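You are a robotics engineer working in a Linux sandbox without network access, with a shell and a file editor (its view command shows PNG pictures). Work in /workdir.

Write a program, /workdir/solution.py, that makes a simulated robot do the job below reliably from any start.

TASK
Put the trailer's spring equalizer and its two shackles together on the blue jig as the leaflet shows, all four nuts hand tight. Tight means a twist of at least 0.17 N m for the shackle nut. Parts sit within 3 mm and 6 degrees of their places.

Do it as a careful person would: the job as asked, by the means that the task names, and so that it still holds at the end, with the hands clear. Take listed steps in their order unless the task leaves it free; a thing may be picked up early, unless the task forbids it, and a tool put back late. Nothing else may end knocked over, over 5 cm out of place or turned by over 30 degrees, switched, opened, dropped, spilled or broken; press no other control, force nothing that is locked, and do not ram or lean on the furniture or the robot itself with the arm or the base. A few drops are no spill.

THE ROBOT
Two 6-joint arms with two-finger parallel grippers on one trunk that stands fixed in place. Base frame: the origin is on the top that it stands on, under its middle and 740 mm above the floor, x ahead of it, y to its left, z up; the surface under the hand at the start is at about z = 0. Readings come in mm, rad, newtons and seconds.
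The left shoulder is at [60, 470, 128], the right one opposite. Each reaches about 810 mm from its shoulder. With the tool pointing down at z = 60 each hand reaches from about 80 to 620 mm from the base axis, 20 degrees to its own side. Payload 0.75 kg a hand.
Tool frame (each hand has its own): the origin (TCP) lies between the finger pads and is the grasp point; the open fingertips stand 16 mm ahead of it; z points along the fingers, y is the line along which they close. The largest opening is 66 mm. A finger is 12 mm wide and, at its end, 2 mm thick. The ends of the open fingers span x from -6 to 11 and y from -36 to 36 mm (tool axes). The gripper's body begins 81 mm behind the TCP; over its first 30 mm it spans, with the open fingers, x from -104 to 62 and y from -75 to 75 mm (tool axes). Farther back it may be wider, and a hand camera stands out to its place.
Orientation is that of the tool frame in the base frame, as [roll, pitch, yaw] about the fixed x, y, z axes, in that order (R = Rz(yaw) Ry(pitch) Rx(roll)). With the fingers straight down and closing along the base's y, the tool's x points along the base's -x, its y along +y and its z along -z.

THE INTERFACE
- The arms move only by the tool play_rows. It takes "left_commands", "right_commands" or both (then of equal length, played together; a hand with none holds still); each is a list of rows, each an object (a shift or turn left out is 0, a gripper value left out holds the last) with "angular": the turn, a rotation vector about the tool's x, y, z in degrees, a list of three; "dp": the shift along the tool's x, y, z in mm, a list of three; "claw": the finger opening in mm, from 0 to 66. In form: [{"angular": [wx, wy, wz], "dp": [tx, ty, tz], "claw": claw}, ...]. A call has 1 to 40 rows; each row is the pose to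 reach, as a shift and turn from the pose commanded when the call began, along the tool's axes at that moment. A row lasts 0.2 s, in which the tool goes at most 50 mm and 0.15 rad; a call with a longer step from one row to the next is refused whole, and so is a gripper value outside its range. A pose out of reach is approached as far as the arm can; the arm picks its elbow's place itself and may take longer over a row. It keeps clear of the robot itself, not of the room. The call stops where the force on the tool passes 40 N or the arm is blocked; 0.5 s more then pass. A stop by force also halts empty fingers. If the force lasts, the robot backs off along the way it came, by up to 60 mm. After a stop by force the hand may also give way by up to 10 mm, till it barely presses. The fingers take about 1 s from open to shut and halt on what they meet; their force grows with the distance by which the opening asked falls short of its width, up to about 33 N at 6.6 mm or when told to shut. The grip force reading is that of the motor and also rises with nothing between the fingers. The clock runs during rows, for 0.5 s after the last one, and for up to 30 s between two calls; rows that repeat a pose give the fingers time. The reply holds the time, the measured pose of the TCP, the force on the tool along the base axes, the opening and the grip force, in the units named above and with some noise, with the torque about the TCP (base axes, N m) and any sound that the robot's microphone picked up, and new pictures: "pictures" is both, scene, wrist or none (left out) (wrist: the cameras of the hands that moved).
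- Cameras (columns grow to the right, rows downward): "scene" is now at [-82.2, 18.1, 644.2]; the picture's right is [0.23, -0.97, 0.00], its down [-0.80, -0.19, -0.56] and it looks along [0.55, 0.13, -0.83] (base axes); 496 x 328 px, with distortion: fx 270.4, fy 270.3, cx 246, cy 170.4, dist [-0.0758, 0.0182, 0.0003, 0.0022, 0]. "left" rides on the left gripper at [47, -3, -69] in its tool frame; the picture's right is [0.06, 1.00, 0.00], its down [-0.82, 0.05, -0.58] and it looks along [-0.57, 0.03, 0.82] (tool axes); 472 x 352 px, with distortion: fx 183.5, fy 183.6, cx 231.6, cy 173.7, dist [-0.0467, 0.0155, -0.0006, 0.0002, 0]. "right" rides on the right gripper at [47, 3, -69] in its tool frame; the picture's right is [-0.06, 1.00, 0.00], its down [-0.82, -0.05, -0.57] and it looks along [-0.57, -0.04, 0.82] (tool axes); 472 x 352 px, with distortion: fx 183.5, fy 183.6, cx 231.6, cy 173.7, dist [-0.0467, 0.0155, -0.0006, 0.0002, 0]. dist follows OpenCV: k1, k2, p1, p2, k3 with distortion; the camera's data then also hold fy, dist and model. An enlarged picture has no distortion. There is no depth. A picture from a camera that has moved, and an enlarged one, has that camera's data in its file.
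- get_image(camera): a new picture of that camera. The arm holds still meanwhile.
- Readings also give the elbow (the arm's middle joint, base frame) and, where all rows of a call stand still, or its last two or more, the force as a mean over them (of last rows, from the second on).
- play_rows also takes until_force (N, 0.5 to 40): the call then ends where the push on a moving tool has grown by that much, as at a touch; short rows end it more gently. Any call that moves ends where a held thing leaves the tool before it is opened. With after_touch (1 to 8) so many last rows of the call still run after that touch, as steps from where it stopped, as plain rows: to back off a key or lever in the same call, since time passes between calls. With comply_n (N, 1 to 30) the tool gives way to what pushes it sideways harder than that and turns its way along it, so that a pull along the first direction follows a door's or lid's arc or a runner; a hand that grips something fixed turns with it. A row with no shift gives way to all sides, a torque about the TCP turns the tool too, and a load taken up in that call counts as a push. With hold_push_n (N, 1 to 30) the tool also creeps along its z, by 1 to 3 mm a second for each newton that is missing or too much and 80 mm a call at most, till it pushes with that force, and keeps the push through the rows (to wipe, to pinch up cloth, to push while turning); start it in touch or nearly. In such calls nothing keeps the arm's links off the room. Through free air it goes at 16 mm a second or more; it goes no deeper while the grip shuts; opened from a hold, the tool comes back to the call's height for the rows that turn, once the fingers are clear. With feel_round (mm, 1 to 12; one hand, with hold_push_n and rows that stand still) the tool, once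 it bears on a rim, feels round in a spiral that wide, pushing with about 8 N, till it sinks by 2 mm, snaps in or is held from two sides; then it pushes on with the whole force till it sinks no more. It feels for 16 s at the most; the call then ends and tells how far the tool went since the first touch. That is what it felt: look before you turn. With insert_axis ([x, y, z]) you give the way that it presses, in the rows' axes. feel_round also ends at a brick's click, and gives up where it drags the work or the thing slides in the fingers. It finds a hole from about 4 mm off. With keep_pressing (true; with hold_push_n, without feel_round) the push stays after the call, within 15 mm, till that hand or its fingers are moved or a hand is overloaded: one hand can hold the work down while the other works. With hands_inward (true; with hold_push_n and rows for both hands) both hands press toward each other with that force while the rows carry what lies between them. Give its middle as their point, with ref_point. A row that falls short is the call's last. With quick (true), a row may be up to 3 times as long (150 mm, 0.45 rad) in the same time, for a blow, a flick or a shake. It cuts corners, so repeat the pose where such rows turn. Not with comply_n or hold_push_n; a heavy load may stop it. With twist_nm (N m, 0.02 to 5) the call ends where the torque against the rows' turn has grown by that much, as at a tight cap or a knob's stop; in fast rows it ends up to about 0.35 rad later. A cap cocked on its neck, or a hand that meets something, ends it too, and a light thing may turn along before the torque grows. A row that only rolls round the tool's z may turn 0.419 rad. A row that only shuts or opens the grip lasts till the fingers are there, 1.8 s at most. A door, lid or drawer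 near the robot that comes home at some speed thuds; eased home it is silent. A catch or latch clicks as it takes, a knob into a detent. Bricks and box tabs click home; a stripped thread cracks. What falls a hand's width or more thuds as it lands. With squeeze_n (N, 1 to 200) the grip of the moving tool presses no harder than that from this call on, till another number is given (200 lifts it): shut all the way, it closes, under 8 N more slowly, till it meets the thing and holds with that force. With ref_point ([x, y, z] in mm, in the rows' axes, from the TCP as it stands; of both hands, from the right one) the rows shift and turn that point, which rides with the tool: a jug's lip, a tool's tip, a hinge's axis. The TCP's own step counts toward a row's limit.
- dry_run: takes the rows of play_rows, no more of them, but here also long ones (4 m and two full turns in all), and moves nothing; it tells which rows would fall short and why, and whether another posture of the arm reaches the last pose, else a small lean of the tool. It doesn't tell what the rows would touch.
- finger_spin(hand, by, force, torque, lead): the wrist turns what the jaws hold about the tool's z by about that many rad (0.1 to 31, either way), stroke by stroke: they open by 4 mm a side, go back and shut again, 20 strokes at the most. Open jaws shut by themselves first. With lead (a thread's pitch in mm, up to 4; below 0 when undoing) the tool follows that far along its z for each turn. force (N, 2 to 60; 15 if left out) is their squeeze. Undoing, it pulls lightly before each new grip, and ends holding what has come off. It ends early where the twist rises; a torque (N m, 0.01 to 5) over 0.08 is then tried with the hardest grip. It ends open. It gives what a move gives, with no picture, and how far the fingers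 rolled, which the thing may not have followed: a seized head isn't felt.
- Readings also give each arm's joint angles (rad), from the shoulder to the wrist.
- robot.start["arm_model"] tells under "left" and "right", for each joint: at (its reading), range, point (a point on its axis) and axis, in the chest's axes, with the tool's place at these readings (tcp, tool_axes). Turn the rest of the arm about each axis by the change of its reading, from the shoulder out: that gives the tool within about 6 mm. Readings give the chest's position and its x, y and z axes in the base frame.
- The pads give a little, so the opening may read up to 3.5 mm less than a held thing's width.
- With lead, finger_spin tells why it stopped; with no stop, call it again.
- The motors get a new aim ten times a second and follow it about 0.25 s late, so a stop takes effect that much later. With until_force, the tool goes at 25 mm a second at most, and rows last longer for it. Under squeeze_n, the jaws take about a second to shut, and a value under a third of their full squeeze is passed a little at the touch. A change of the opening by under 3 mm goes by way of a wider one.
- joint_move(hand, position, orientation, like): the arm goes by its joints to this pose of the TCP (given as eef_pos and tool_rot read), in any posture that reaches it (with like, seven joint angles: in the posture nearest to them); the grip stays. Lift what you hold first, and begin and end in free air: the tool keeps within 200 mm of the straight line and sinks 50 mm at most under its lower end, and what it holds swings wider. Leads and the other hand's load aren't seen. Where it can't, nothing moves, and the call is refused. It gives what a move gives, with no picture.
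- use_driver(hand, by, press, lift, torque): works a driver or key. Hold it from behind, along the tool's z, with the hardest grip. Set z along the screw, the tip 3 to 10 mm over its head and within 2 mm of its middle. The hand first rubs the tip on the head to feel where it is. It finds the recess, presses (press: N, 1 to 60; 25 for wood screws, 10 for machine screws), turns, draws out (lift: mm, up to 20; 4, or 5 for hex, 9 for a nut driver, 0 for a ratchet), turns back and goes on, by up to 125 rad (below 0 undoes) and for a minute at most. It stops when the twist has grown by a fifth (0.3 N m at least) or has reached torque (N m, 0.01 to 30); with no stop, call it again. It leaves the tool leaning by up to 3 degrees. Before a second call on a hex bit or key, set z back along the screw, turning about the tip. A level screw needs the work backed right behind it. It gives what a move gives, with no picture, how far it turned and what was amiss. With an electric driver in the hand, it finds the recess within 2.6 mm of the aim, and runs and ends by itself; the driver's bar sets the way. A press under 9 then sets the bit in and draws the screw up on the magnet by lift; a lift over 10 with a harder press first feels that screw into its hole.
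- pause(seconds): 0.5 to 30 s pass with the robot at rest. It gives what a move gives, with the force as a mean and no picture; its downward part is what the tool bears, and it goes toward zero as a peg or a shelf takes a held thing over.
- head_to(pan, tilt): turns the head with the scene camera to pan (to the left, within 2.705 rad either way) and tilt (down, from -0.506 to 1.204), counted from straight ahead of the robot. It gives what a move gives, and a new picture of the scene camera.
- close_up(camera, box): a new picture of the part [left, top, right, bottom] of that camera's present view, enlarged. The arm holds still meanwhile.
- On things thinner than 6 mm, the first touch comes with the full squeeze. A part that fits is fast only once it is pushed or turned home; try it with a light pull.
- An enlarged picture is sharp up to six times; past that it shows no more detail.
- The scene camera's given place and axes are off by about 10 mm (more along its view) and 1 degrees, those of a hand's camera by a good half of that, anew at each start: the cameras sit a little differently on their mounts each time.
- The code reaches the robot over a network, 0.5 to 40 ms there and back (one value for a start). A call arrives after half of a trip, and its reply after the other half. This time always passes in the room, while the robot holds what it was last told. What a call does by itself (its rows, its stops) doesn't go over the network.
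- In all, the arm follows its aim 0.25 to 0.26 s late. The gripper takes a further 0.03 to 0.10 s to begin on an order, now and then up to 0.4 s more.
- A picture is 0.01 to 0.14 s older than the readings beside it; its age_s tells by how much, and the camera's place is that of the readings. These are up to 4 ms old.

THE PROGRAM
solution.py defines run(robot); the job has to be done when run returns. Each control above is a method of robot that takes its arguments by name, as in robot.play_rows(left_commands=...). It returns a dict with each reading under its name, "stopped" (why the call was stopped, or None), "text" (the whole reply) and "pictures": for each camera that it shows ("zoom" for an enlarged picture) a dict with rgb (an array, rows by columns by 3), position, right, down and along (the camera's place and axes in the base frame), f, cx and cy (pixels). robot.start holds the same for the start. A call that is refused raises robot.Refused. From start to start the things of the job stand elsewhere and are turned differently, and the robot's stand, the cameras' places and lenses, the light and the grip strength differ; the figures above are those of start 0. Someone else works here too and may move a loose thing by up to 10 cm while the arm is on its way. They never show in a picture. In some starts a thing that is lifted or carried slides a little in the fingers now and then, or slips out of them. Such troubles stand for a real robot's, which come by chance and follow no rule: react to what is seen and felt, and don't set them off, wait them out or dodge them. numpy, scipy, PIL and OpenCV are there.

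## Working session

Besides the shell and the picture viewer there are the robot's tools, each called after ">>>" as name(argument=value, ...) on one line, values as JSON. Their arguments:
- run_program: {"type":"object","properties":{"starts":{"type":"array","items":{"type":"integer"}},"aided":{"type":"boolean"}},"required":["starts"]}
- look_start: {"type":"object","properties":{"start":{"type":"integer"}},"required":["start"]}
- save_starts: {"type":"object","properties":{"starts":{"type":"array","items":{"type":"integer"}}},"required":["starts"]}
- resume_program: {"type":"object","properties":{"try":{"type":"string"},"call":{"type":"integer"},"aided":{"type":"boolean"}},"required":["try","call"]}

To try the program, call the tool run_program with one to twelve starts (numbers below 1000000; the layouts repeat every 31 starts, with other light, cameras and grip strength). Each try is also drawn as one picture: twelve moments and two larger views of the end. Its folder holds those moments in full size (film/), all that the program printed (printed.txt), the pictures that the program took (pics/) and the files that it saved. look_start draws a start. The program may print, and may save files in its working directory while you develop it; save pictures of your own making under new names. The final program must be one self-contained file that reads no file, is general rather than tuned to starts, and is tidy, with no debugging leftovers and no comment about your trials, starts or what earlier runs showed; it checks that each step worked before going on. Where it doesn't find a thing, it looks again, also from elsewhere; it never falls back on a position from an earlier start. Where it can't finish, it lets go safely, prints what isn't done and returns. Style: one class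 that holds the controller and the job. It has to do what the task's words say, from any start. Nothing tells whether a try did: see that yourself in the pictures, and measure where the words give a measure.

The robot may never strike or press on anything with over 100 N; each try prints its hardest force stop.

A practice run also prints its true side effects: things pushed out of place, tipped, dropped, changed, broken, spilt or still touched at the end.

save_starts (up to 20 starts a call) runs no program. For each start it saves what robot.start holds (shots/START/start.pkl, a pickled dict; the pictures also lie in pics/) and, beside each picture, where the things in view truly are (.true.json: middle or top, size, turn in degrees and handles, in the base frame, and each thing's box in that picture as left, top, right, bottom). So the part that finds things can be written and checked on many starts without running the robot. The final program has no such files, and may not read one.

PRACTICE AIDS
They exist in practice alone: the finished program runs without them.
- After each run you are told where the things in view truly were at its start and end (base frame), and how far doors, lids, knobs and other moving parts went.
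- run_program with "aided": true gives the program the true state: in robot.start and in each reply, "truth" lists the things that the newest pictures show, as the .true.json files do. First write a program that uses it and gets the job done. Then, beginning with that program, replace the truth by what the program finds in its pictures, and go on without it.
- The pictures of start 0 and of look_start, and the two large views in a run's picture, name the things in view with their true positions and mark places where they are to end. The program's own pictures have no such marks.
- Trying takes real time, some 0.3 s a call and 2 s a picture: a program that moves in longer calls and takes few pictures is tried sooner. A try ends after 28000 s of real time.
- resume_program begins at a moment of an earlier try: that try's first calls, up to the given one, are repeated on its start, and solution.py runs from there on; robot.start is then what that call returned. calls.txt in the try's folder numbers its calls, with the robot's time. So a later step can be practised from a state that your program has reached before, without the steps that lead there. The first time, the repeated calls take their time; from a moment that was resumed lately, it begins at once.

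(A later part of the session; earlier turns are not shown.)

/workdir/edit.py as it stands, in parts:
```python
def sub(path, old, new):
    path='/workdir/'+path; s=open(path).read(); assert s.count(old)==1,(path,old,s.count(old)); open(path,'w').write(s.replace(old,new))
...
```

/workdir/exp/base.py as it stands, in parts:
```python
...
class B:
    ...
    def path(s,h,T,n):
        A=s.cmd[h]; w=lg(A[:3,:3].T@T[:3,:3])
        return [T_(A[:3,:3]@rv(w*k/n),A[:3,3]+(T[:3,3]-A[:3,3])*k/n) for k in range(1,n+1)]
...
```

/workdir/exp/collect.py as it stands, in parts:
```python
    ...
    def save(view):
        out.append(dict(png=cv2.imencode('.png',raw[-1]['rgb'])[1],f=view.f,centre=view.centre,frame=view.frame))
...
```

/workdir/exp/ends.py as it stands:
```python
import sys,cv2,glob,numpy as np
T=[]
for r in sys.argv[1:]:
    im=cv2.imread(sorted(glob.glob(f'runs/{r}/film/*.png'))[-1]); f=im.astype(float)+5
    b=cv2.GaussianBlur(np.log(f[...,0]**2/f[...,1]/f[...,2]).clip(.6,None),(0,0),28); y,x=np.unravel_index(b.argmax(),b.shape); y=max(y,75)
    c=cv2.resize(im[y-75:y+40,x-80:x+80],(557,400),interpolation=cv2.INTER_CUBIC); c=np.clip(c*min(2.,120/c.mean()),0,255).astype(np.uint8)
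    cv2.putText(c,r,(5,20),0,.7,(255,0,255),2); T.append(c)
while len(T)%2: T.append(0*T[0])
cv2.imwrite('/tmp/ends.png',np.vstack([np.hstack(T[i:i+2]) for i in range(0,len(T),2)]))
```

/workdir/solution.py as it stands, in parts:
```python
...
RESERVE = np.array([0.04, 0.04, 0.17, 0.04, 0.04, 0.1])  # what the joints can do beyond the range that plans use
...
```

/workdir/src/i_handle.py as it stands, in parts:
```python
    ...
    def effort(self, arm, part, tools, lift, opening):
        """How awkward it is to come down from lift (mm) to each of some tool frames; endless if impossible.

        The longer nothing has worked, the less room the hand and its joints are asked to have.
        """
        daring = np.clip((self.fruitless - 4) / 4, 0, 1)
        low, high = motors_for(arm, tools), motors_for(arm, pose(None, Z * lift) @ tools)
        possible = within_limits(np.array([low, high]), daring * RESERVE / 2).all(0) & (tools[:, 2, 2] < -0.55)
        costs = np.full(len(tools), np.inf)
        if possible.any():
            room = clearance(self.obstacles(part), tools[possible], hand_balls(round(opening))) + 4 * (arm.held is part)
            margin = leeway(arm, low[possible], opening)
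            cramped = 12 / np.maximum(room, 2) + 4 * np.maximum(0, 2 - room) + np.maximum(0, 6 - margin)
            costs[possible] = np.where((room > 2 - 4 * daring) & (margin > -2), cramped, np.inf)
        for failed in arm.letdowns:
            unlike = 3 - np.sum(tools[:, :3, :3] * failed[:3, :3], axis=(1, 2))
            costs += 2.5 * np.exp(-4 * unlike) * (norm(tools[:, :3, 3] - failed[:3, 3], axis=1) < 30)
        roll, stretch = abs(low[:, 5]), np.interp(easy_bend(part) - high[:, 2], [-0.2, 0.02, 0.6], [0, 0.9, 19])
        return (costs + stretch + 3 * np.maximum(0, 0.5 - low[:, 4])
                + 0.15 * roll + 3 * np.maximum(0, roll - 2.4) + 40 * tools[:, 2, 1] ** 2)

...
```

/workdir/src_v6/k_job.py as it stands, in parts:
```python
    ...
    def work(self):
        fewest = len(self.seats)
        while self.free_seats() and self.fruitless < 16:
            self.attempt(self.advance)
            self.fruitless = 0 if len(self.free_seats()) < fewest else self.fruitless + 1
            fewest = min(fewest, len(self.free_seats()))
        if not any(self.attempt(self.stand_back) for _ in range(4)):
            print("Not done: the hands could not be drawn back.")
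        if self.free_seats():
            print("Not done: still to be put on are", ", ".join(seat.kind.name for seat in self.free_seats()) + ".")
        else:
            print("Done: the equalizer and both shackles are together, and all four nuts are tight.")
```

```bash
cd /workdir && cat > /tmp/e.py <<'E'
from edit import *
sub('src/i_handle.py','''        daring = np.clip((self.fruitless - 4) / 4, 0, 1)
''','''        least_room, reserve = np.clip(6 - self.fruitless, -7, 2), RESERVE * np.clip((self.fruitless - 4) / 8, 0, 0.5)
''')
sub('src/i_handle.py','daring * RESERVE / 2','reserve')
sub('src/i_handle.py','room > 2 - 4 * daring','room > least_room')
sub('src/k_job.py','self.fruitless < 16','self.fruitless < 20')
E
PYTHONPATH=. python3 /tmp/e.py; python3 build.py; awk 'length>120' solution.py; grep -c daring solution.py; ./py exp/fake.py 0.01 3; rm -rf src_v7; cp -r src src_v7; md5sum solution.py
```

```text
0
3 cpu 86 sim 974 calls 510 Lr Ll Bl Br Br Bl Bl El* Er Sr Sr Wr Wr Wr Wr Wr Nr Nr Nr Nr Nr* Nr Nr {'Setback: the left arm did not get there (forc': 2, 'Setback: the right arm did not get there (for': 3, 'Setback: the nut has shifted in the fingers.': 1, 'Done: the equalizer and both shackles are tog': 1}
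370ff1a74fa3e73658931ceee692f8fb  solution.py
```

>>> run_program(starts=[57,310,1002,5004])

```text
start 57: the program ran to its end; ended at 1208 s after 726 calls; force stops 0; side effects: none; picture: runs/043_start57/film.png
truly, at the start (base frame, mm): black equalizer middle [96.0, 282.0, 29.0], turned 95.0 degrees; two bolt shackle link middle [138.0, -30.0, 51.0], turned 77.0 degrees; shackle strap middle [360.0, -160.0, 22.0], turned -90.0 degrees; two bolt shackle link middle [338.0, 402.0, 51.0], turned 76.0 degrees; shackle strap middle [360.0, -225.0, 22.0], turned -90.0 degrees; bronze bushing middle [332.0, 280.0, 31.0], turned 178.0 degrees; bronze bushing middle [417.0, 139.0, 31.0], turned -55.0 degrees; bronze bushing middle [59.0, 80.0, 22.0], turned 175.0 degrees; bronze bushing middle [81.0, 185.0, 11.0], turned -90.0 degrees; bronze bushing middle [249.0, 401.0, 31.0], turned 56.0 degrees; shackle washer middle [250.0, -150.0, 19.0], turned -90.0 degrees; shackle washer middle [250.0, -205.0, 19.0], turned -90.0 degrees; shackle washer middle [250.0, -260.0, 19.0], turned -90.0 degrees; shackle washer middle [250.0, -315.0, 19.0], turned -90.0 degrees; shackle nut middle [171.0, -277.0, 15.0], turned -3.0 degrees; shackle nut middle [333.0, -357.0, 15.0], turned 44.0 degrees
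truly, at the end (base frame, mm): black equalizer middle [335.0, 15.0, 56.0], turned -90.0 degrees; two bolt shackle link middle [283.0, 87.0, 61.0], turned 89.0 degrees; shackle strap middle [283.0, 88.0, 81.0], turned -90.0 degrees; two bolt shackle link middle [282.0, -58.0, 61.0], turned -92.0 degrees; shackle strap middle [282.0, -58.0, 81.0], turned -92.0 degrees; bronze bushing middle [248.0, -57.0, 56.0], turned 130.0 degrees; bronze bushing middle [250.0, 88.0, 56.0], turned 5.0 degrees; shackle washer middle [314.0, -59.0, 85.0], turned -93.0 degrees; shackle washer middle [249.0, -57.0, 85.0], turned -122.0 degrees; shackle washer middle [317.0, 87.0, 85.0], turned 59.0 degrees; shackle nut middle [248.0, -57.0, 93.0], turned 99.0 degrees; shackle nut middle [250.0, 88.0, 93.0], turned -145.0 degrees; shackle nut middle [316.0, 87.0, 93.0], turned -136.0 degrees; shackle nut middle [314.0, -59.0, 93.0], turned 98.0 degrees
Done: the equalizer and both shackles are together, and all four nuts are tight.

start 310: the program ran to its end; ended at 1356 s after 775 calls; force stops 0; side effects: none; picture: runs/043_start310/film.png
truly, at the start (base frame, mm): black equalizer middle [418.0, 268.0, 31.0], turned 178.0 degrees; two bolt shackle link middle [293.0, 493.0, 12.0], turned -102.0 degrees; shackle strap middle [460.0, -160.0, 22.0], turned -90.0 degrees; two bolt shackle link middle [252.0, -49.0, 51.0], turned -128.0 degrees; shackle strap middle [460.0, -225.0, 22.0], turned -90.0 degrees; bronze bushing middle [278.0, 59.0, 31.0], turned 60.0 degrees; bronze bushing middle [231.0, 272.0, 31.0], turned -127.0 degrees; bronze bushing middle [164.0, 315.0, 22.0], turned -114.0 degrees; bronze bushing middle [219.0, 56.0, 31.0],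 turned 135.0 degrees; bronze bushing middle [361.0, 385.0, 31.0], turned -112.0 degrees; shackle washer middle [350.0, -150.0, 19.0], turned -90.0 degrees; shackle washer middle [350.0, -205.0, 19.0], turned -90.0 degrees; shackle washer middle [350.0, -260.0, 19.0], turned -90.0 degrees; shackle washer middle [350.0, -315.0, 19.0], turned -90.0 degrees; shackle nut middle [417.0, -292.0, 15.0], turned 26.0 degrees; shackle nut middle [195.0, -351.0, 11.0], turned -98.0 degrees
truly, at the end (base frame, mm): black equalizer middle [435.0, 14.0, 56.0], turned -90.0 degrees; two bolt shackle link middle [381.0, -58.0, 61.0], turned 88.0 degrees; shackle strap middle [383.0, 88.0, 81.0], turned 89.0 degrees; two bolt shackle link middle [383.0, 88.0, 61.0], turned -92.0 degrees; shackle strap middle [382.0, -58.0, 81.0], turned -92.0 degrees; bronze bushing middle [414.0, -59.0, 56.0], turned 47.0 degrees; bronze bushing middle [350.0, 89.0, 56.0], turned 175.0 degrees; bronze bushing middle [349.0, -56.0, 56.0], turned -131.0 degrees; shackle washer middle [416.0, 87.0, 85.0], turned 43.0 degrees; shackle washer middle [349.0, -57.0, 85.0], turned -62.0 degrees; shackle washer middle [351.0, 89.0, 85.0], turned 78.0 degrees; shackle washer middle [414.0, -59.0, 85.0], turned -122.0 degrees; shackle nut middle [415.0, -59.0, 93.0], turned 151.0 degrees; shackle nut middle [350.0, 89.0, 93.0], turned 94.0 degrees; shackle nut middle [349.0, -57.0, 93.0], turned -92.0 degrees; shackle nut middle [416.0, 87.0, 93.0], turned 41.0 degrees
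Done: the equalizer and both shackles are together, and all four nuts are tight.

start 1002: the program ran to its end; ended at 1323 s after 837 calls; force stops 5, the hardest at 40 N; side effects: none; picture: runs/043_start1002/film.png
truly, at the start (base frame, mm): black equalizer middle [451.0, 143.0, 31.0], turned 80.0 degrees; two bolt shackle link middle [203.0, -151.0, 51.0], turned -172.0 degrees; shackle strap middle [410.0, -260.0, 22.0], turned -90.0 degrees; two bolt shackle link middle [76.0, 173.0, 42.0], turned 141.0 degrees; shackle strap middle [410.0, -325.0, 22.0], turned -90.0 degrees; bronze bushing middle [296.0, 242.0, 31.0], turned -172.0 degrees; bronze bushing middle [85.0, 54.0, 22.0], turned -126.0 degrees; bronze bushing middle [194.0, 287.0, 31.0], turned 109.0 degrees; bronze bushing middle [105.0, -5.0, 22.0], turned -56.0 degrees; bronze bushing middle [252.0, 226.0, 31.0], turned -30.0 degrees; shackle washer middle [300.0, -250.0, 19.0], turned -90.0 degrees; shackle washer middle [300.0, -305.0, 19.0], turned -90.0 degrees; shackle washer middle [300.0, -360.0, 19.0], turned -90.0 degrees; shackle washer middle [300.0, -415.0, 19.0], turned -90.0 degrees; shackle nut middle [464.0, -402.0, 15.0], turned 172.0 degrees; shackle nut middle [147.0, -321.0, 6.0], turned -28.0 degrees
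truly, at the end (base frame, mm): black equalizer middle [384.0, -85.0, 56.0], turned -90.0 degrees; two bolt shackle link middle [331.0, -158.0, 61.0], turned -92.0 degrees; shackle strap middle [331.0, -158.0, 81.0], turned -91.0 degrees; two bolt shackle link middle [331.0, -12.0, 61.0], turned 89.0 degrees; shackle strap middle [331.0, -12.0, 81.0], turned -91.0 degrees; bronze bushing middle [404.0, -85.0, 56.0], turned 68.0 degrees; bronze bushing middle [298.0, -157.0, 56.0], turned -158.0 degrees; bronze bushing middle [364.0, -13.0, 56.0], turned 112.0 degrees; bronze bushing middle [298.0, -11.0, 56.0], turned -28.0 degrees; bronze bushing middle [364.0, -159.0, 56.0], turned -113.0 degrees; shackle washer middle [364.0, -158.0, 85.0], turned -91.0 degrees; shackle washer middle [299.0, -11.0, 85.0], turned -120.0 degrees; shackle washer middle [298.0, -156.0, 85.0], turned -120.0 degrees; shackle washer middle [364.0, -13.0, 85.0], turned -107.0 degrees; shackle nut middle [298.0, -157.0, 93.0], turned -20.0 degrees; shackle nut middle [298.0, -11.0, 93.0], turned 153.0 degrees
Setback: the right arm did not get there (stopped in row 3 (right hand): the force on the tool passed its limit at 40 N (the readings are from after the stop); the commanded pose is now the measured one).
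Done: the equalizer and both shackles are together, and all four nuts are tight.

start 5004: the program ran to its end; ended at 1202 s after 712 calls; force stops 0; side effects: none; picture: runs/043_start5004/film.png
truly, at the start (base frame, mm): black equalizer middle [494.0, 245.0, 31.0], turned -172.0 degrees; two bolt shackle link middle [352.0, 342.0, 51.0], turned 99.0 degrees; shackle strap middle [410.0, -210.0, 22.0], turned -90.0 degrees; two bolt shackle link middle [359.0, 208.0, 51.0], turned 177.0 degrees; shackle strap middle [410.0, -275.0, 22.0], turned -90.0 degrees; bronze bushing middle [129.0, 98.0, 11.0], turned 90.0 degrees; bronze bushing middle [187.0, 35.0, 31.0], turned 148.0 degrees; bronze bushing middle [176.0, 362.0, 31.0], turned 12.0 degrees; bronze bushing middle [198.0, -103.0, 31.0], turned -47.0 degrees; bronze bushing middle [309.0, 254.0, 31.0], turned 2.0 degrees; shackle washer middle [300.0, -200.0, 19.0], turned -90.0 degrees; shackle washer middle [300.0, -255.0, 19.0], turned -90.0 degrees; shackle washer middle [300.0, -310.0, 19.0], turned -90.0 degrees; shackle washer middle [300.0, -365.0, 19.0], turned -90.0 degrees; shackle nut middle [237.0, -11.0, 15.0], turned 80.0 degrees; shackle nut middle [185.0, -54.0, 15.0], turned 13.0 degrees
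truly, at the end (base frame, mm): black equalizer middle [384.0, -35.0, 56.0], turned -90.0 degrees; two bolt shackle link middle [331.0, 39.0, 61.0], turned 90.0 degrees; shackle strap middle [331.0, -107.0, 81.0], turned -92.0 degrees; two bolt shackle link middle [331.0, -108.0, 61.0], turned 88.0 degrees; shackle strap middle [331.0, 39.0, 81.0], turned -90.0 degrees; bronze bushing middle [298.0, 39.0, 56.0], turned 67.0 degrees; bronze bushing middle [404.0, -35.0, 56.0], turned 122.0 degrees; bronze bushing middle [298.0, -106.0, 56.0], turned -148.0 degrees; bronze bushing middle [364.0, -108.0, 56.0], turned 34.0 degrees; shackle washer middle [364.0, -109.0, 85.0], turned -96.0 degrees; shackle washer middle [298.0, -106.0, 85.0], turned -123.0 degrees; shackle washer middle [364.0, 38.0, 85.0], turned 46.0 degrees; shackle washer middle [298.0, 39.0, 85.0], turned 62.0 degrees; shackle nut middle [298.0, 39.0, 93.0], turned -141.0 degrees; shackle nut middle [364.0, 38.0, 93.0], turned 161.0 degrees; shackle nut middle [364.0, -108.0, 93.0], turned -22.0 degrees
Done: the equalizer and both shackles are together, and all four nuts are tight.
```

```bash
cd /workdir; python3 exp/ends.py 043_start57 043_start310 043_start1002 043_start5004
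```

```text
(no output)
```

View /tmp/ends.png

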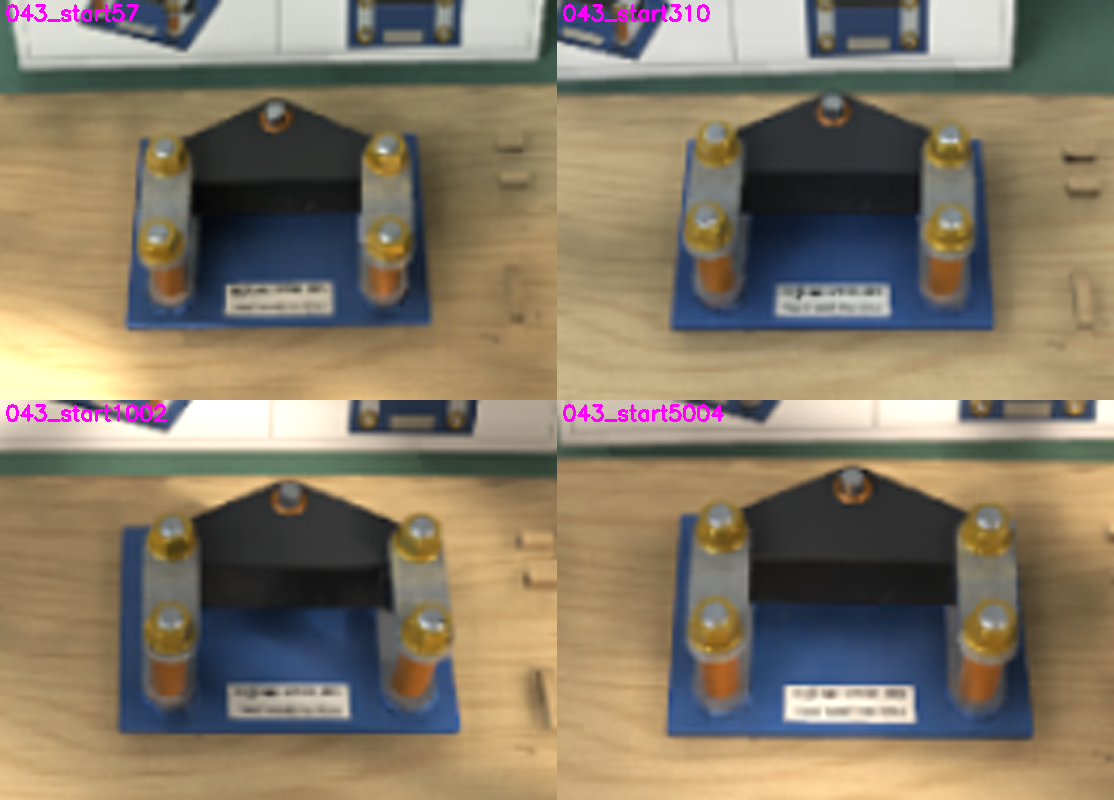

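```bash
cd /workdir && md5sum solution.py && wc -l solution.py
```

```text
370ff1a74fa3e73658931ceee692f8fb  solution.py
1917 solution.py
```

>>> run_program(starts=[7021,9029])

```text
start 7021: the program ran to its end; ended at 1327 s after 806 calls; force stops 0; side effects: none; picture: runs/044_start7021/film.png
truly, at the start (base frame, mm): black equalizer middle [494.0, 142.0, 31.0], turned 94.0 degrees; two bolt shackle link middle [383.0, 84.0, 51.0], turned 171.0 degrees; shackle strap middle [460.0, -260.0, 22.0], turned -90.0 degrees; two bolt shackle link middle [384.0, 397.0, 12.0], turned -79.0 degrees; shackle strap middle [460.0, -325.0, 22.0], turned -90.0 degrees; bronze bushing middle [399.0, 175.0, 31.0], turned 26.0 degrees; bronze bushing middle [342.0, 162.0, 31.0], turned -8.0 degrees; bronze bushing middle [226.0, -31.0, 31.0], turned -24.0 degrees; bronze bushing middle [350.0, 216.0, 31.0], turned 97.0 degrees; bronze bushing middle [276.0, -150.0, 31.0], turned -176.0 degrees; shackle washer middle [350.0, -250.0, 19.0], turned -90.0 degrees; shackle washer middle [350.0, -305.0, 19.0], turned -90.0 degrees; shackle washer middle [350.0, -360.0, 19.0], turned -90.0 degrees; shackle washer middle [350.0, -415.0, 19.0], turned -90.0 degrees; shackle nut middle [282.0, -6.0, 15.0], turned 143.0 degrees; shackle nut middle [231.0, -361.0, 15.0], turned 149.0 degrees
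truly, at the end (base frame, mm): black equalizer middle [434.0, -86.0, 56.0], turned -90.0 degrees; two bolt shackle link middle [382.0, -13.0, 61.0], turned 88.0 degrees; shackle strap middle [381.0, -158.0, 81.0], turned -92.0 degrees; two bolt shackle link middle [381.0, -159.0, 61.0], turned 89.0 degrees; shackle strap middle [382.0, -13.0, 81.0], turned -91.0 degrees; bronze bushing middle [454.0, -86.0, 56.0], turned -111.0 degrees; bronze bushing middle [414.0, -159.0, 56.0], turned 7.0 degrees; bronze bushing middle [414.0, -13.0, 56.0], turned -27.0 degrees; bronze bushing middle [348.0, -158.0, 56.0], turned 62.0 degrees; bronze bushing middle [349.0, -12.0, 56.0], turned -161.0 degrees; shackle washer middle [414.0, -159.0, 85.0], turned -98.0 degrees; shackle washer middle [348.0, -157.0, 85.0], turned -107.0 degrees; shackle washer middle [415.0, -13.0, 85.0], turned 96.0 degrees; shackle nut middle [415.0, -14.0, 93.0], turned -147.0 degrees; shackle nut middle [349.0, -11.0, 93.0], turned -91.0 degrees; shackle nut middle [414.0, -159.0, 93.0], turned -143.0 degrees
Setback: the link has shifted in the fingers.
Done: the equalizer and both shackles are together, and all four nuts are tight.

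start 9029: the program ran to its end; ended at 1227 s after 763 calls; force stops 0; side effects: none; picture: runs/044_start9029/film.png
truly, at the start (base frame, mm): black equalizer middle [435.0, 220.0, 31.0], turned -90.0 degrees; two bolt shackle link middle [287.0, 183.0, 51.0], turned 8.0 degrees; shackle strap middle [410.0, -210.0, 22.0], turned -90.0 degrees; two bolt shackle link middle [361.0, 436.0, 12.0], turned 81.0 degrees; shackle strap middle [410.0, -275.0, 22.0], turned -90.0 degrees; bronze bushing middle [130.0, 220.0, 11.0], turned -90.0 degrees; bronze bushing middle [192.0, 39.0, 31.0], turned 179.0 degrees; bronze bushing middle [323.0, 309.0, 31.0], turned 158.0 degrees; bronze bushing middle [61.0, 260.0, 22.0], turned 112.0 degrees; bronze bushing middle [387.0, 102.0, 31.0], turned 22.0 degrees; shackle washer middle [300.0, -200.0, 19.0], turned -90.0 degrees; shackle washer middle [300.0, -255.0, 19.0], turned -90.0 degrees; shackle washer middle [300.0, -310.0, 19.0], turned -90.0 degrees; shackle washer middle [300.0, -365.0, 19.0], turned -90.0 degrees; shackle nut middle [148.0, -26.0, 6.0], turned 99.0 degrees; shackle nut middle [101.0, -113.0, 6.0], turned 159.0 degrees
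truly, at the end (base frame, mm): black equalizer middle [385.0, -36.0, 56.0], turned -90.0 degrees; two bolt shackle link middle [332.0, -108.0, 61.0], turned -92.0 degrees; shackle strap middle [332.0, 38.0, 81.0], turned -91.0 degrees; two bolt shackle link middle [332.0, 38.0, 61.0], turned 88.0 degrees; shackle strap middle [332.0, -108.0, 81.0], turned -92.0 degrees; bronze bushing middle [299.0, 40.0, 56.0], turned 159.0 degrees; bronze bushing middle [364.0, -109.0, 56.0], turned 172.0 degrees; bronze bushing middle [298.0, -107.0, 56.0], turned 31.0 degrees; bronze bushing middle [405.0, -35.0, 56.0], turned 113.0 degrees; shackle washer middle [365.0, -109.0, 85.0], turned -92.0 degrees; shackle washer middle [299.0, -106.0, 85.0], turned -122.0 degrees; shackle washer middle [299.0, 39.0, 85.0], turned -108.0 degrees; shackle nut middle [299.0, 39.0, 93.0], turned 152.0 degrees; shackle nut middle [364.0, -109.0, 93.0], turned -141.0 degrees; shackle nut middle [298.0, -107.0, 93.0], turned -22.0 degrees; shackle nut middle [365.0, 37.0, 93.0], turned 44.0 degrees
Setback: the link has shifted in the fingers.
Setback: the right arm did not get there (stopped in row 9 (right hand): the held thing left the tool; the commanded pose is now the measured one).
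Done: the equalizer and both shackles are together, and all four nuts are tight.
```

```bash
cd /workdir && python3 exp/ends.py 044_start7021 044_start9029 && ls -la /tmp/ends.png && cat runs/044_start7021/printed.txt runs/044_start9029/printed.txt && ls runs/044_start7021 runs/044_start7021/film
```

```text
-rw-r--r-- 1 agent agent 400258 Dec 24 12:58 /tmp/ends.png
Setback: the link has shifted in the fingers.
Done: the equalizer and both shackles are together, and all four nuts are tight.
Setback: the link has shifted in the fingers.
Setback: the right arm did not get there (stopped in row 9 (right hand): the held thing left the tool; the commanded pose is now the measured one).
Done: the equalizer and both shackles are together, and all four nuts are tight.
runs/044_start7021:
calls.txt
film
film.png
pics
printed.txt
solution.py

runs/044_start7021/film:
00_0s.png
01_56s.png
02_96s.png
03_138s.png
04_216s.png
05_313s.png
06_481s.png
07_644s.png
08_835s.png
09_981s.png
10_1147s.png
11_1327s.png
```

View /workdir/runs/044_start7021/film.png

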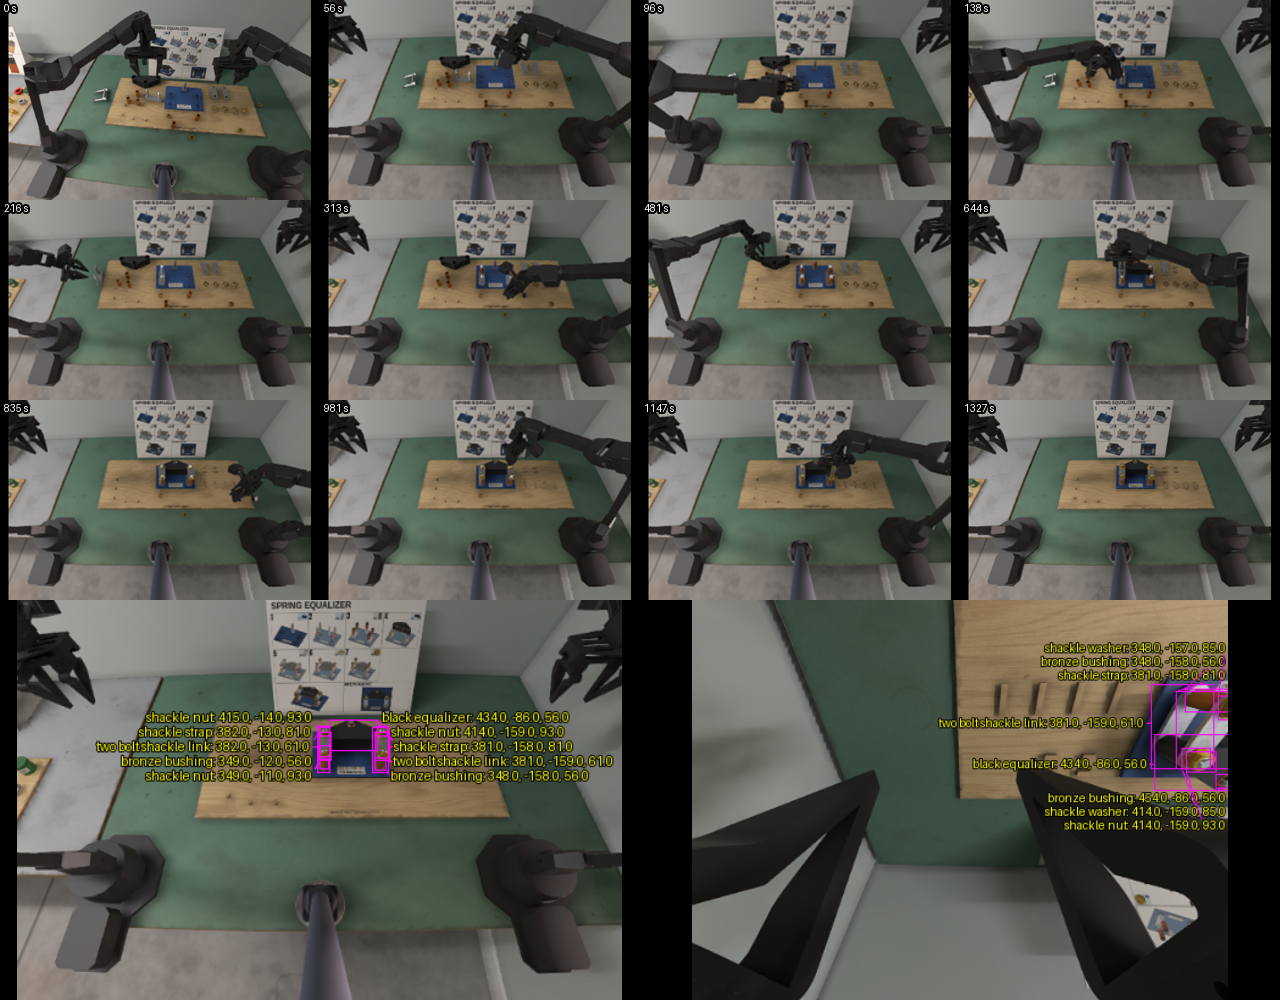

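View /workdir/runs/044_start9029/film.png

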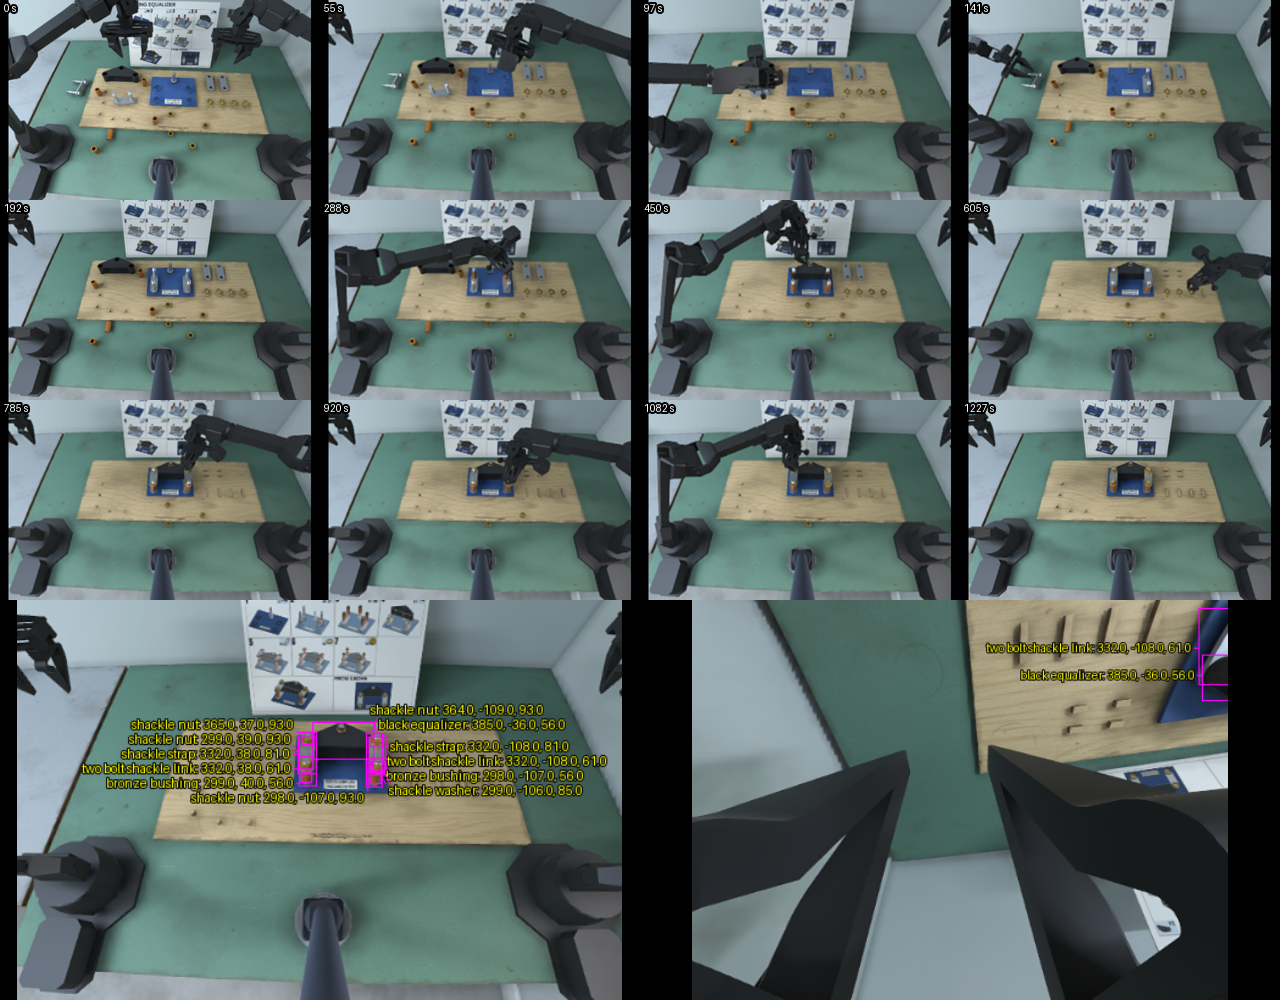

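View /tmp/ends.png

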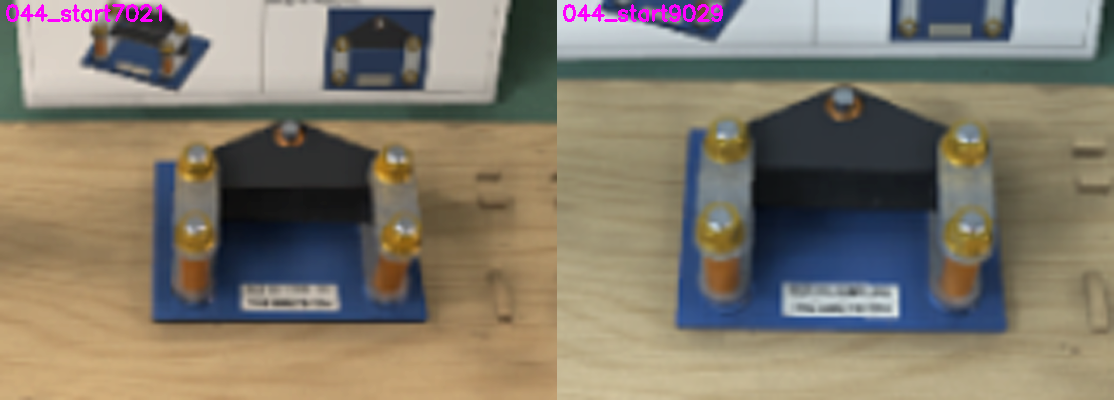

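```bash
cd /workdir && md5sum solution.py runs/044_start7021/solution.py runs/043_start57/solution.py && diff runs/042_start27/solution.py solution.py; for d in runs/042_* runs/043_* runs/044_*; do echo "== $d"; cut -c1-170 $d/printed.txt | sort | uniq -c; done; grep -n "left the tool" runs/044_start9029/calls.txt | cut -c1-300; grep -nE "open\(|imwrite|\.save\(|truth|pickle" solution.py
```

```text
370ff1a74fa3e73658931ceee692f8fb  solution.py
370ff1a74fa3e73658931ceee692f8fb  runs/044_start7021/solution.py
370ff1a74fa3e73658931ceee692f8fb  runs/043_start57/solution.py
1270c1270
<         daring = np.clip((self.fruitless - 4) / 4, 0, 1)
---
>         least_room, reserve = np.clip(6 - self.fruitless, -7, 2), RESERVE * np.clip((self.fruitless - 4) / 8, 0, 0.5)
1272c1272
<         possible = within_limits(np.array([low, high]), daring * RESERVE / 2).all(0) & (tools[:, 2, 2] < -0.55)
---
>         possible = within_limits(np.array([low, high]), reserve).all(0) & (tools[:, 2, 2] < -0.55)
1278c1278
<             costs[possible] = np.where((room > 2 - 4 * daring) & (margin > -2), cramped, np.inf)
---
>             costs[possible] = np.where((room > least_room) & (margin > -2), cramped, np.inf)
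1904c1904
<         while self.free_seats() and self.fruitless < 16:
---
>         while self.free_seats() and self.fruitless < 20:
== runs/042_start27
      1 Done: the equalizer and both shackles are together, and all four nuts are tight.
      5 Setback: no nut can be gripped.
      1 Setback: one nut is not to be found.
== runs/042_start28
      1 Done: the equalizer and both shackles are together, and all four nuts are tight.
      1 Setback: the right arm did not get there (out of reach).
== runs/042_start29
      1 Done: the equalizer and both shackles are together, and all four nuts are tight.
      2 Setback: the bushing slipped out of the fingers.
      4 Setback: the left arm did not get there (stopped in row 3 (left hand): the force on the tool passed its limit at 40 N (the readings are from after the stop); the commande
      1 Setback: the left arm did not get there (stopped in row 5 (left hand): the force on the tool passed its limit at 40 N (the readings are from after the stop); the commande
      1 Setback: the left arm did not get there (stopped in row 7 (left hand): the force on the tool passed its limit at 40 N (the readings are from after the stop); the commande
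      1 Setback: the left arm did not get there (stopped in row 8 (left hand): the held thing left the tool; the commanded pose is now the measured one).
      1 Setback: the left arm did not get there (stopped in row 9 (left hand): the held thing left the tool; the commanded pose is now the measured one).
== runs/042_start30
      1 Done: the equalizer and both shackles are together, and all four nuts are tight.
      1 Setback: the link is not where it was.
== runs/043_start1002
      1 Done: the equalizer and both shackles are together, and all four nuts are tight.
      1 Setback: the right arm did not get there (stopped in row 3 (right hand): the force on the tool passed its limit at 40 N (the readings are from after the stop); the comman
== runs/043_start310
      1 Done: the equalizer and both shackles are together, and all four nuts are tight.
== runs/043_start5004
      1 Done: the equalizer and both shackles are together, and all four nuts are tight.
== runs/043_start57
      1 Done: the equalizer and both shackles are together, and all four nuts are tight.
== runs/044_start7021
      1 Done: the equalizer and both shackles are together, and all four nuts are tight.
      1 Setback: the link has shifted in the fingers.
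== runs/044_start9029
      1 Done: the equalizer and both shackles are together, and all four nuts are tight.
      1 Setback: the link has shifted in the fingers.
      1 Setback: the right arm did not get there (stopped in row 9 (right hand): the held thing left the tool; the commanded pose is now the measured one).
```

```bash
cd /workdir && ls runs/044_start7021/pics | grep png | tail -8; tail -12 runs/044_start7021/calls.txt | cut -c1-200; python3 - <<'E'
import glob
from PIL import Image
fs=sorted(glob.glob('runs/044_start7021/pics/*.png'))[-6:]
W=Image.new('RGB',(1500,760))
for i,f in enumerate(fs):
    im=Image.open(f).convert('RGB'); im.thumbnail((500,380)); W.paste(im,((i%3)*500,(i//3)*380))
W.save('/tmp/last7021.png')
E
```

```text
804_zoom.png
813_zoom.png
820_zoom.png
828_zoom.png
837_zoom.png
843_zoom.png
853_zoom.png
857_zoom.png
795 1313.6 s play_rows
796 1314.3 s play_rows
797 1315.0 s play_rows
798 1315.7 s play_rows
799 1316.5 s play_rows
800 1316.5 s close_up
801 1317.8 s play_rows
802 1318.9 s play_rows
803 1320.8 s play_rows
804 1320.8 s close_up
805 1326.1 s play_rows
806 1326.9 s joint_move
```

View /tmp/last7021.png

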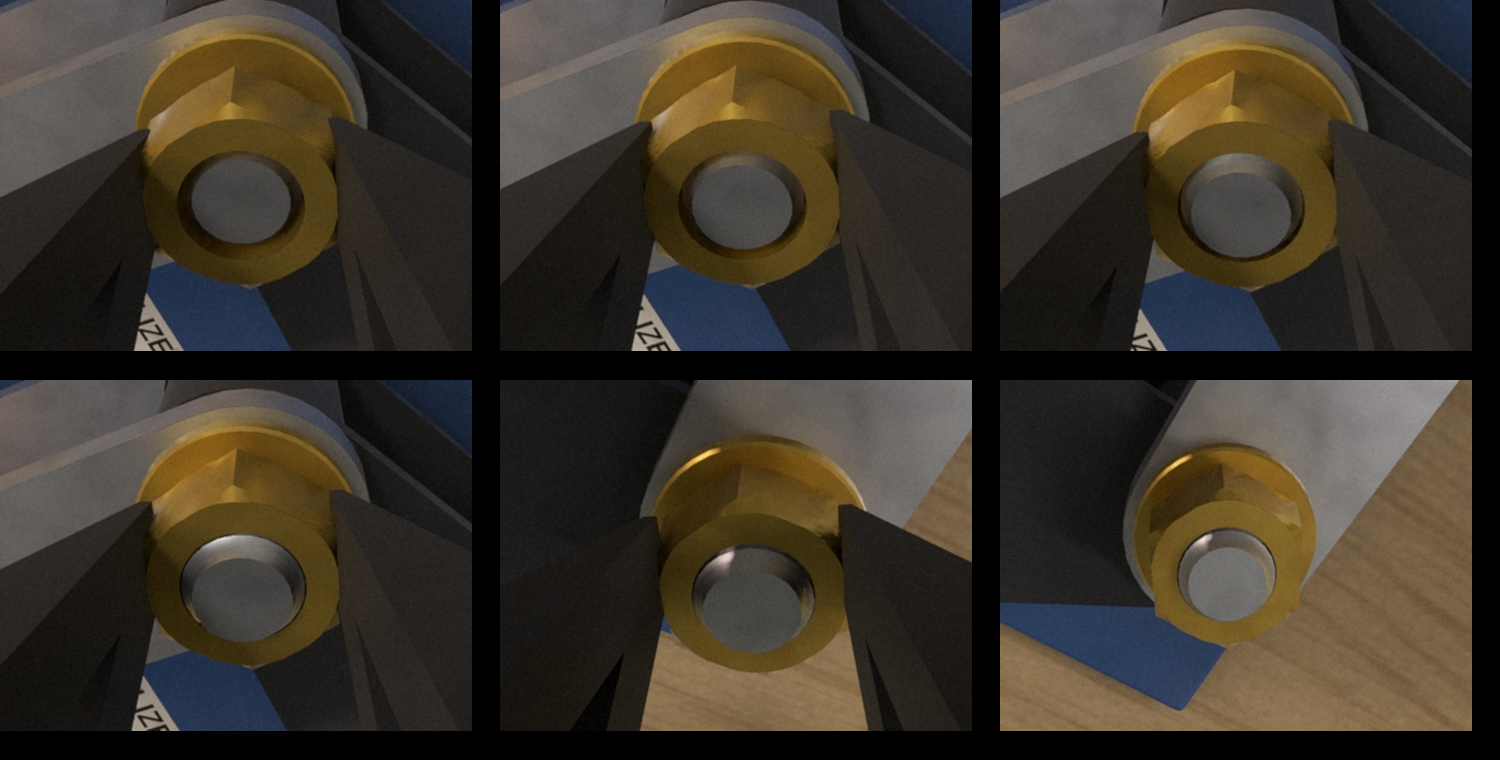

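```bash
cd /workdir && python3 - <<'E'
import glob,os
from PIL import Image, ImageDraw
fs=sorted(glob.glob('runs/044_start7021/pics/*.png'))[-88:]
W=Image.new('RGB',(11*180,8*135))
for i,f in enumerate(fs):
    im=Image.open(f).convert('RGB'); im.thumbnail((180,135)); ImageDraw.Draw(im).text((2,2),os.path.basename(f)[:3],fill=(255,0,255)); W.paste(im,((i%11)*180,(i//11)*135))
W.save('/tmp/last7021b.png')
E
```

```text
(no output)
```

View /tmp/last7021b.png

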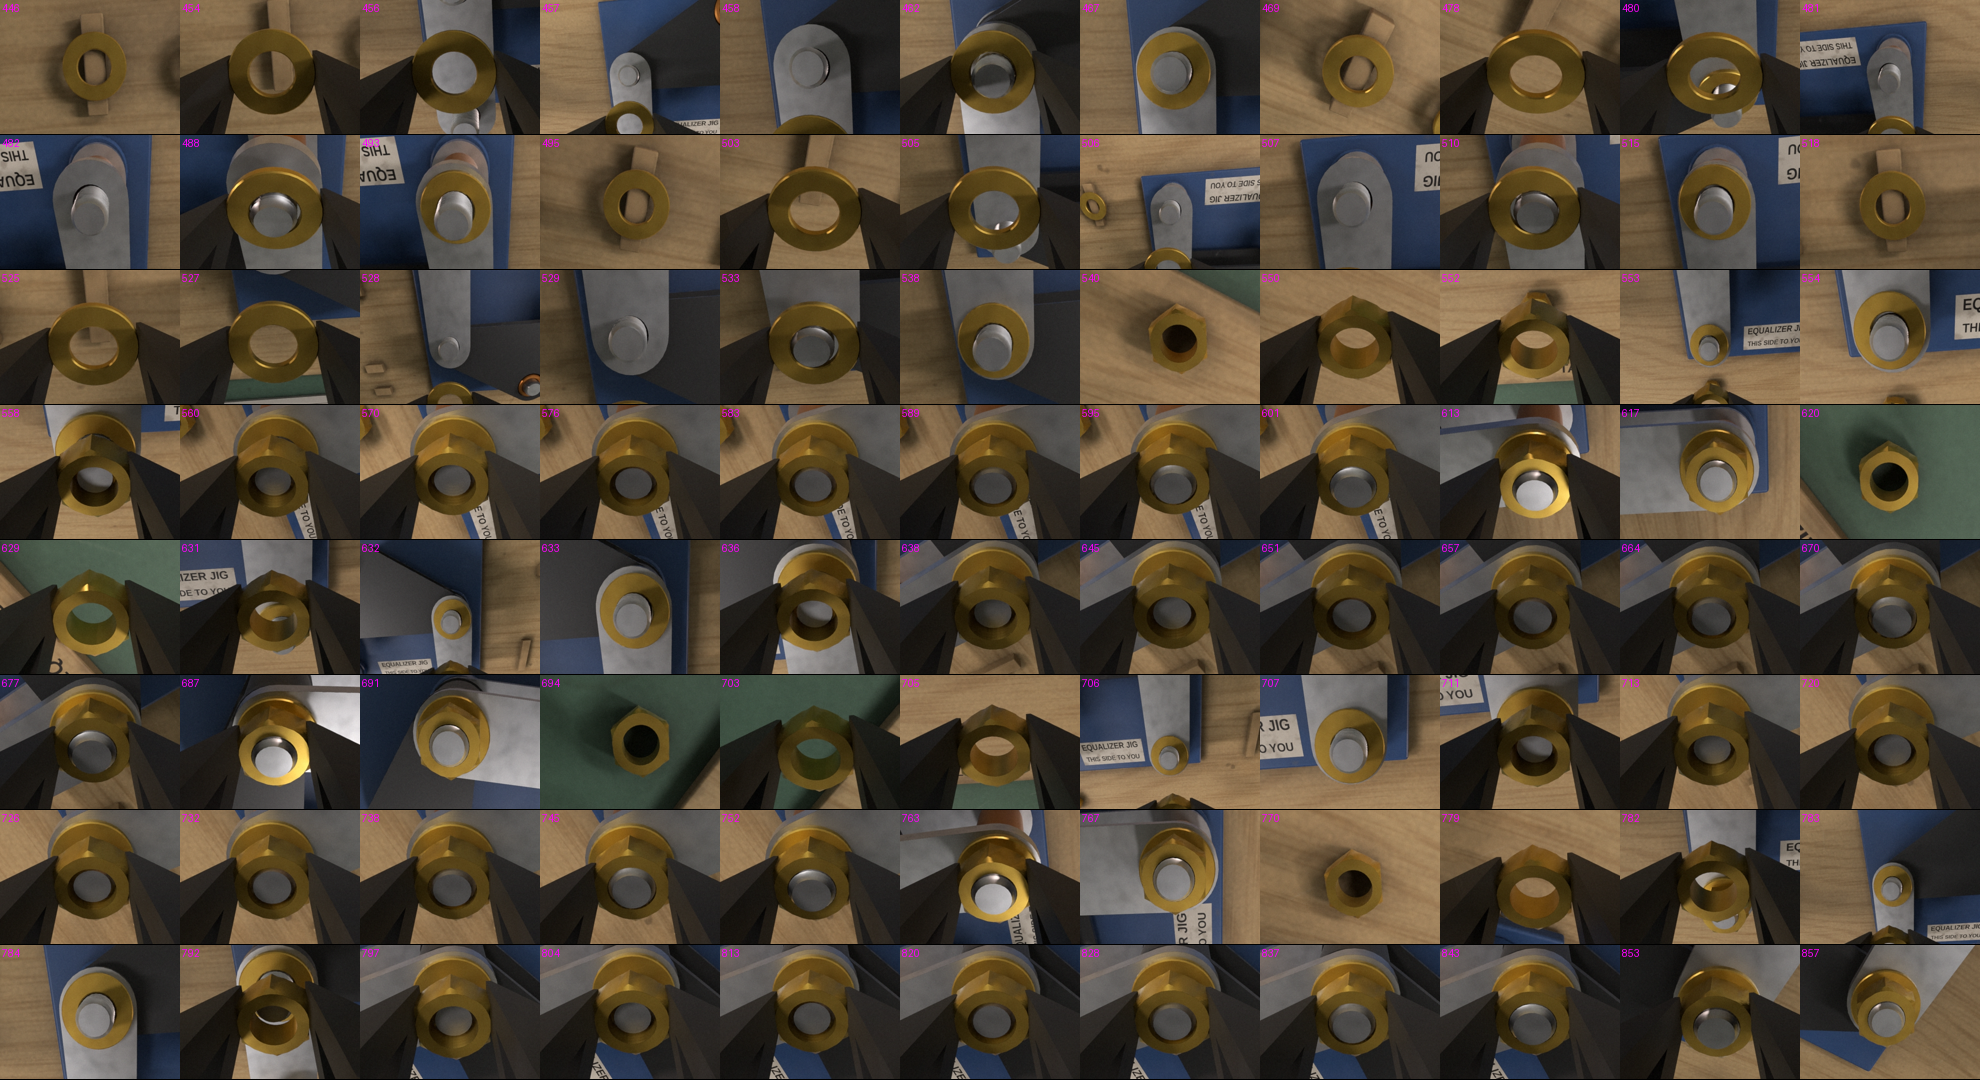

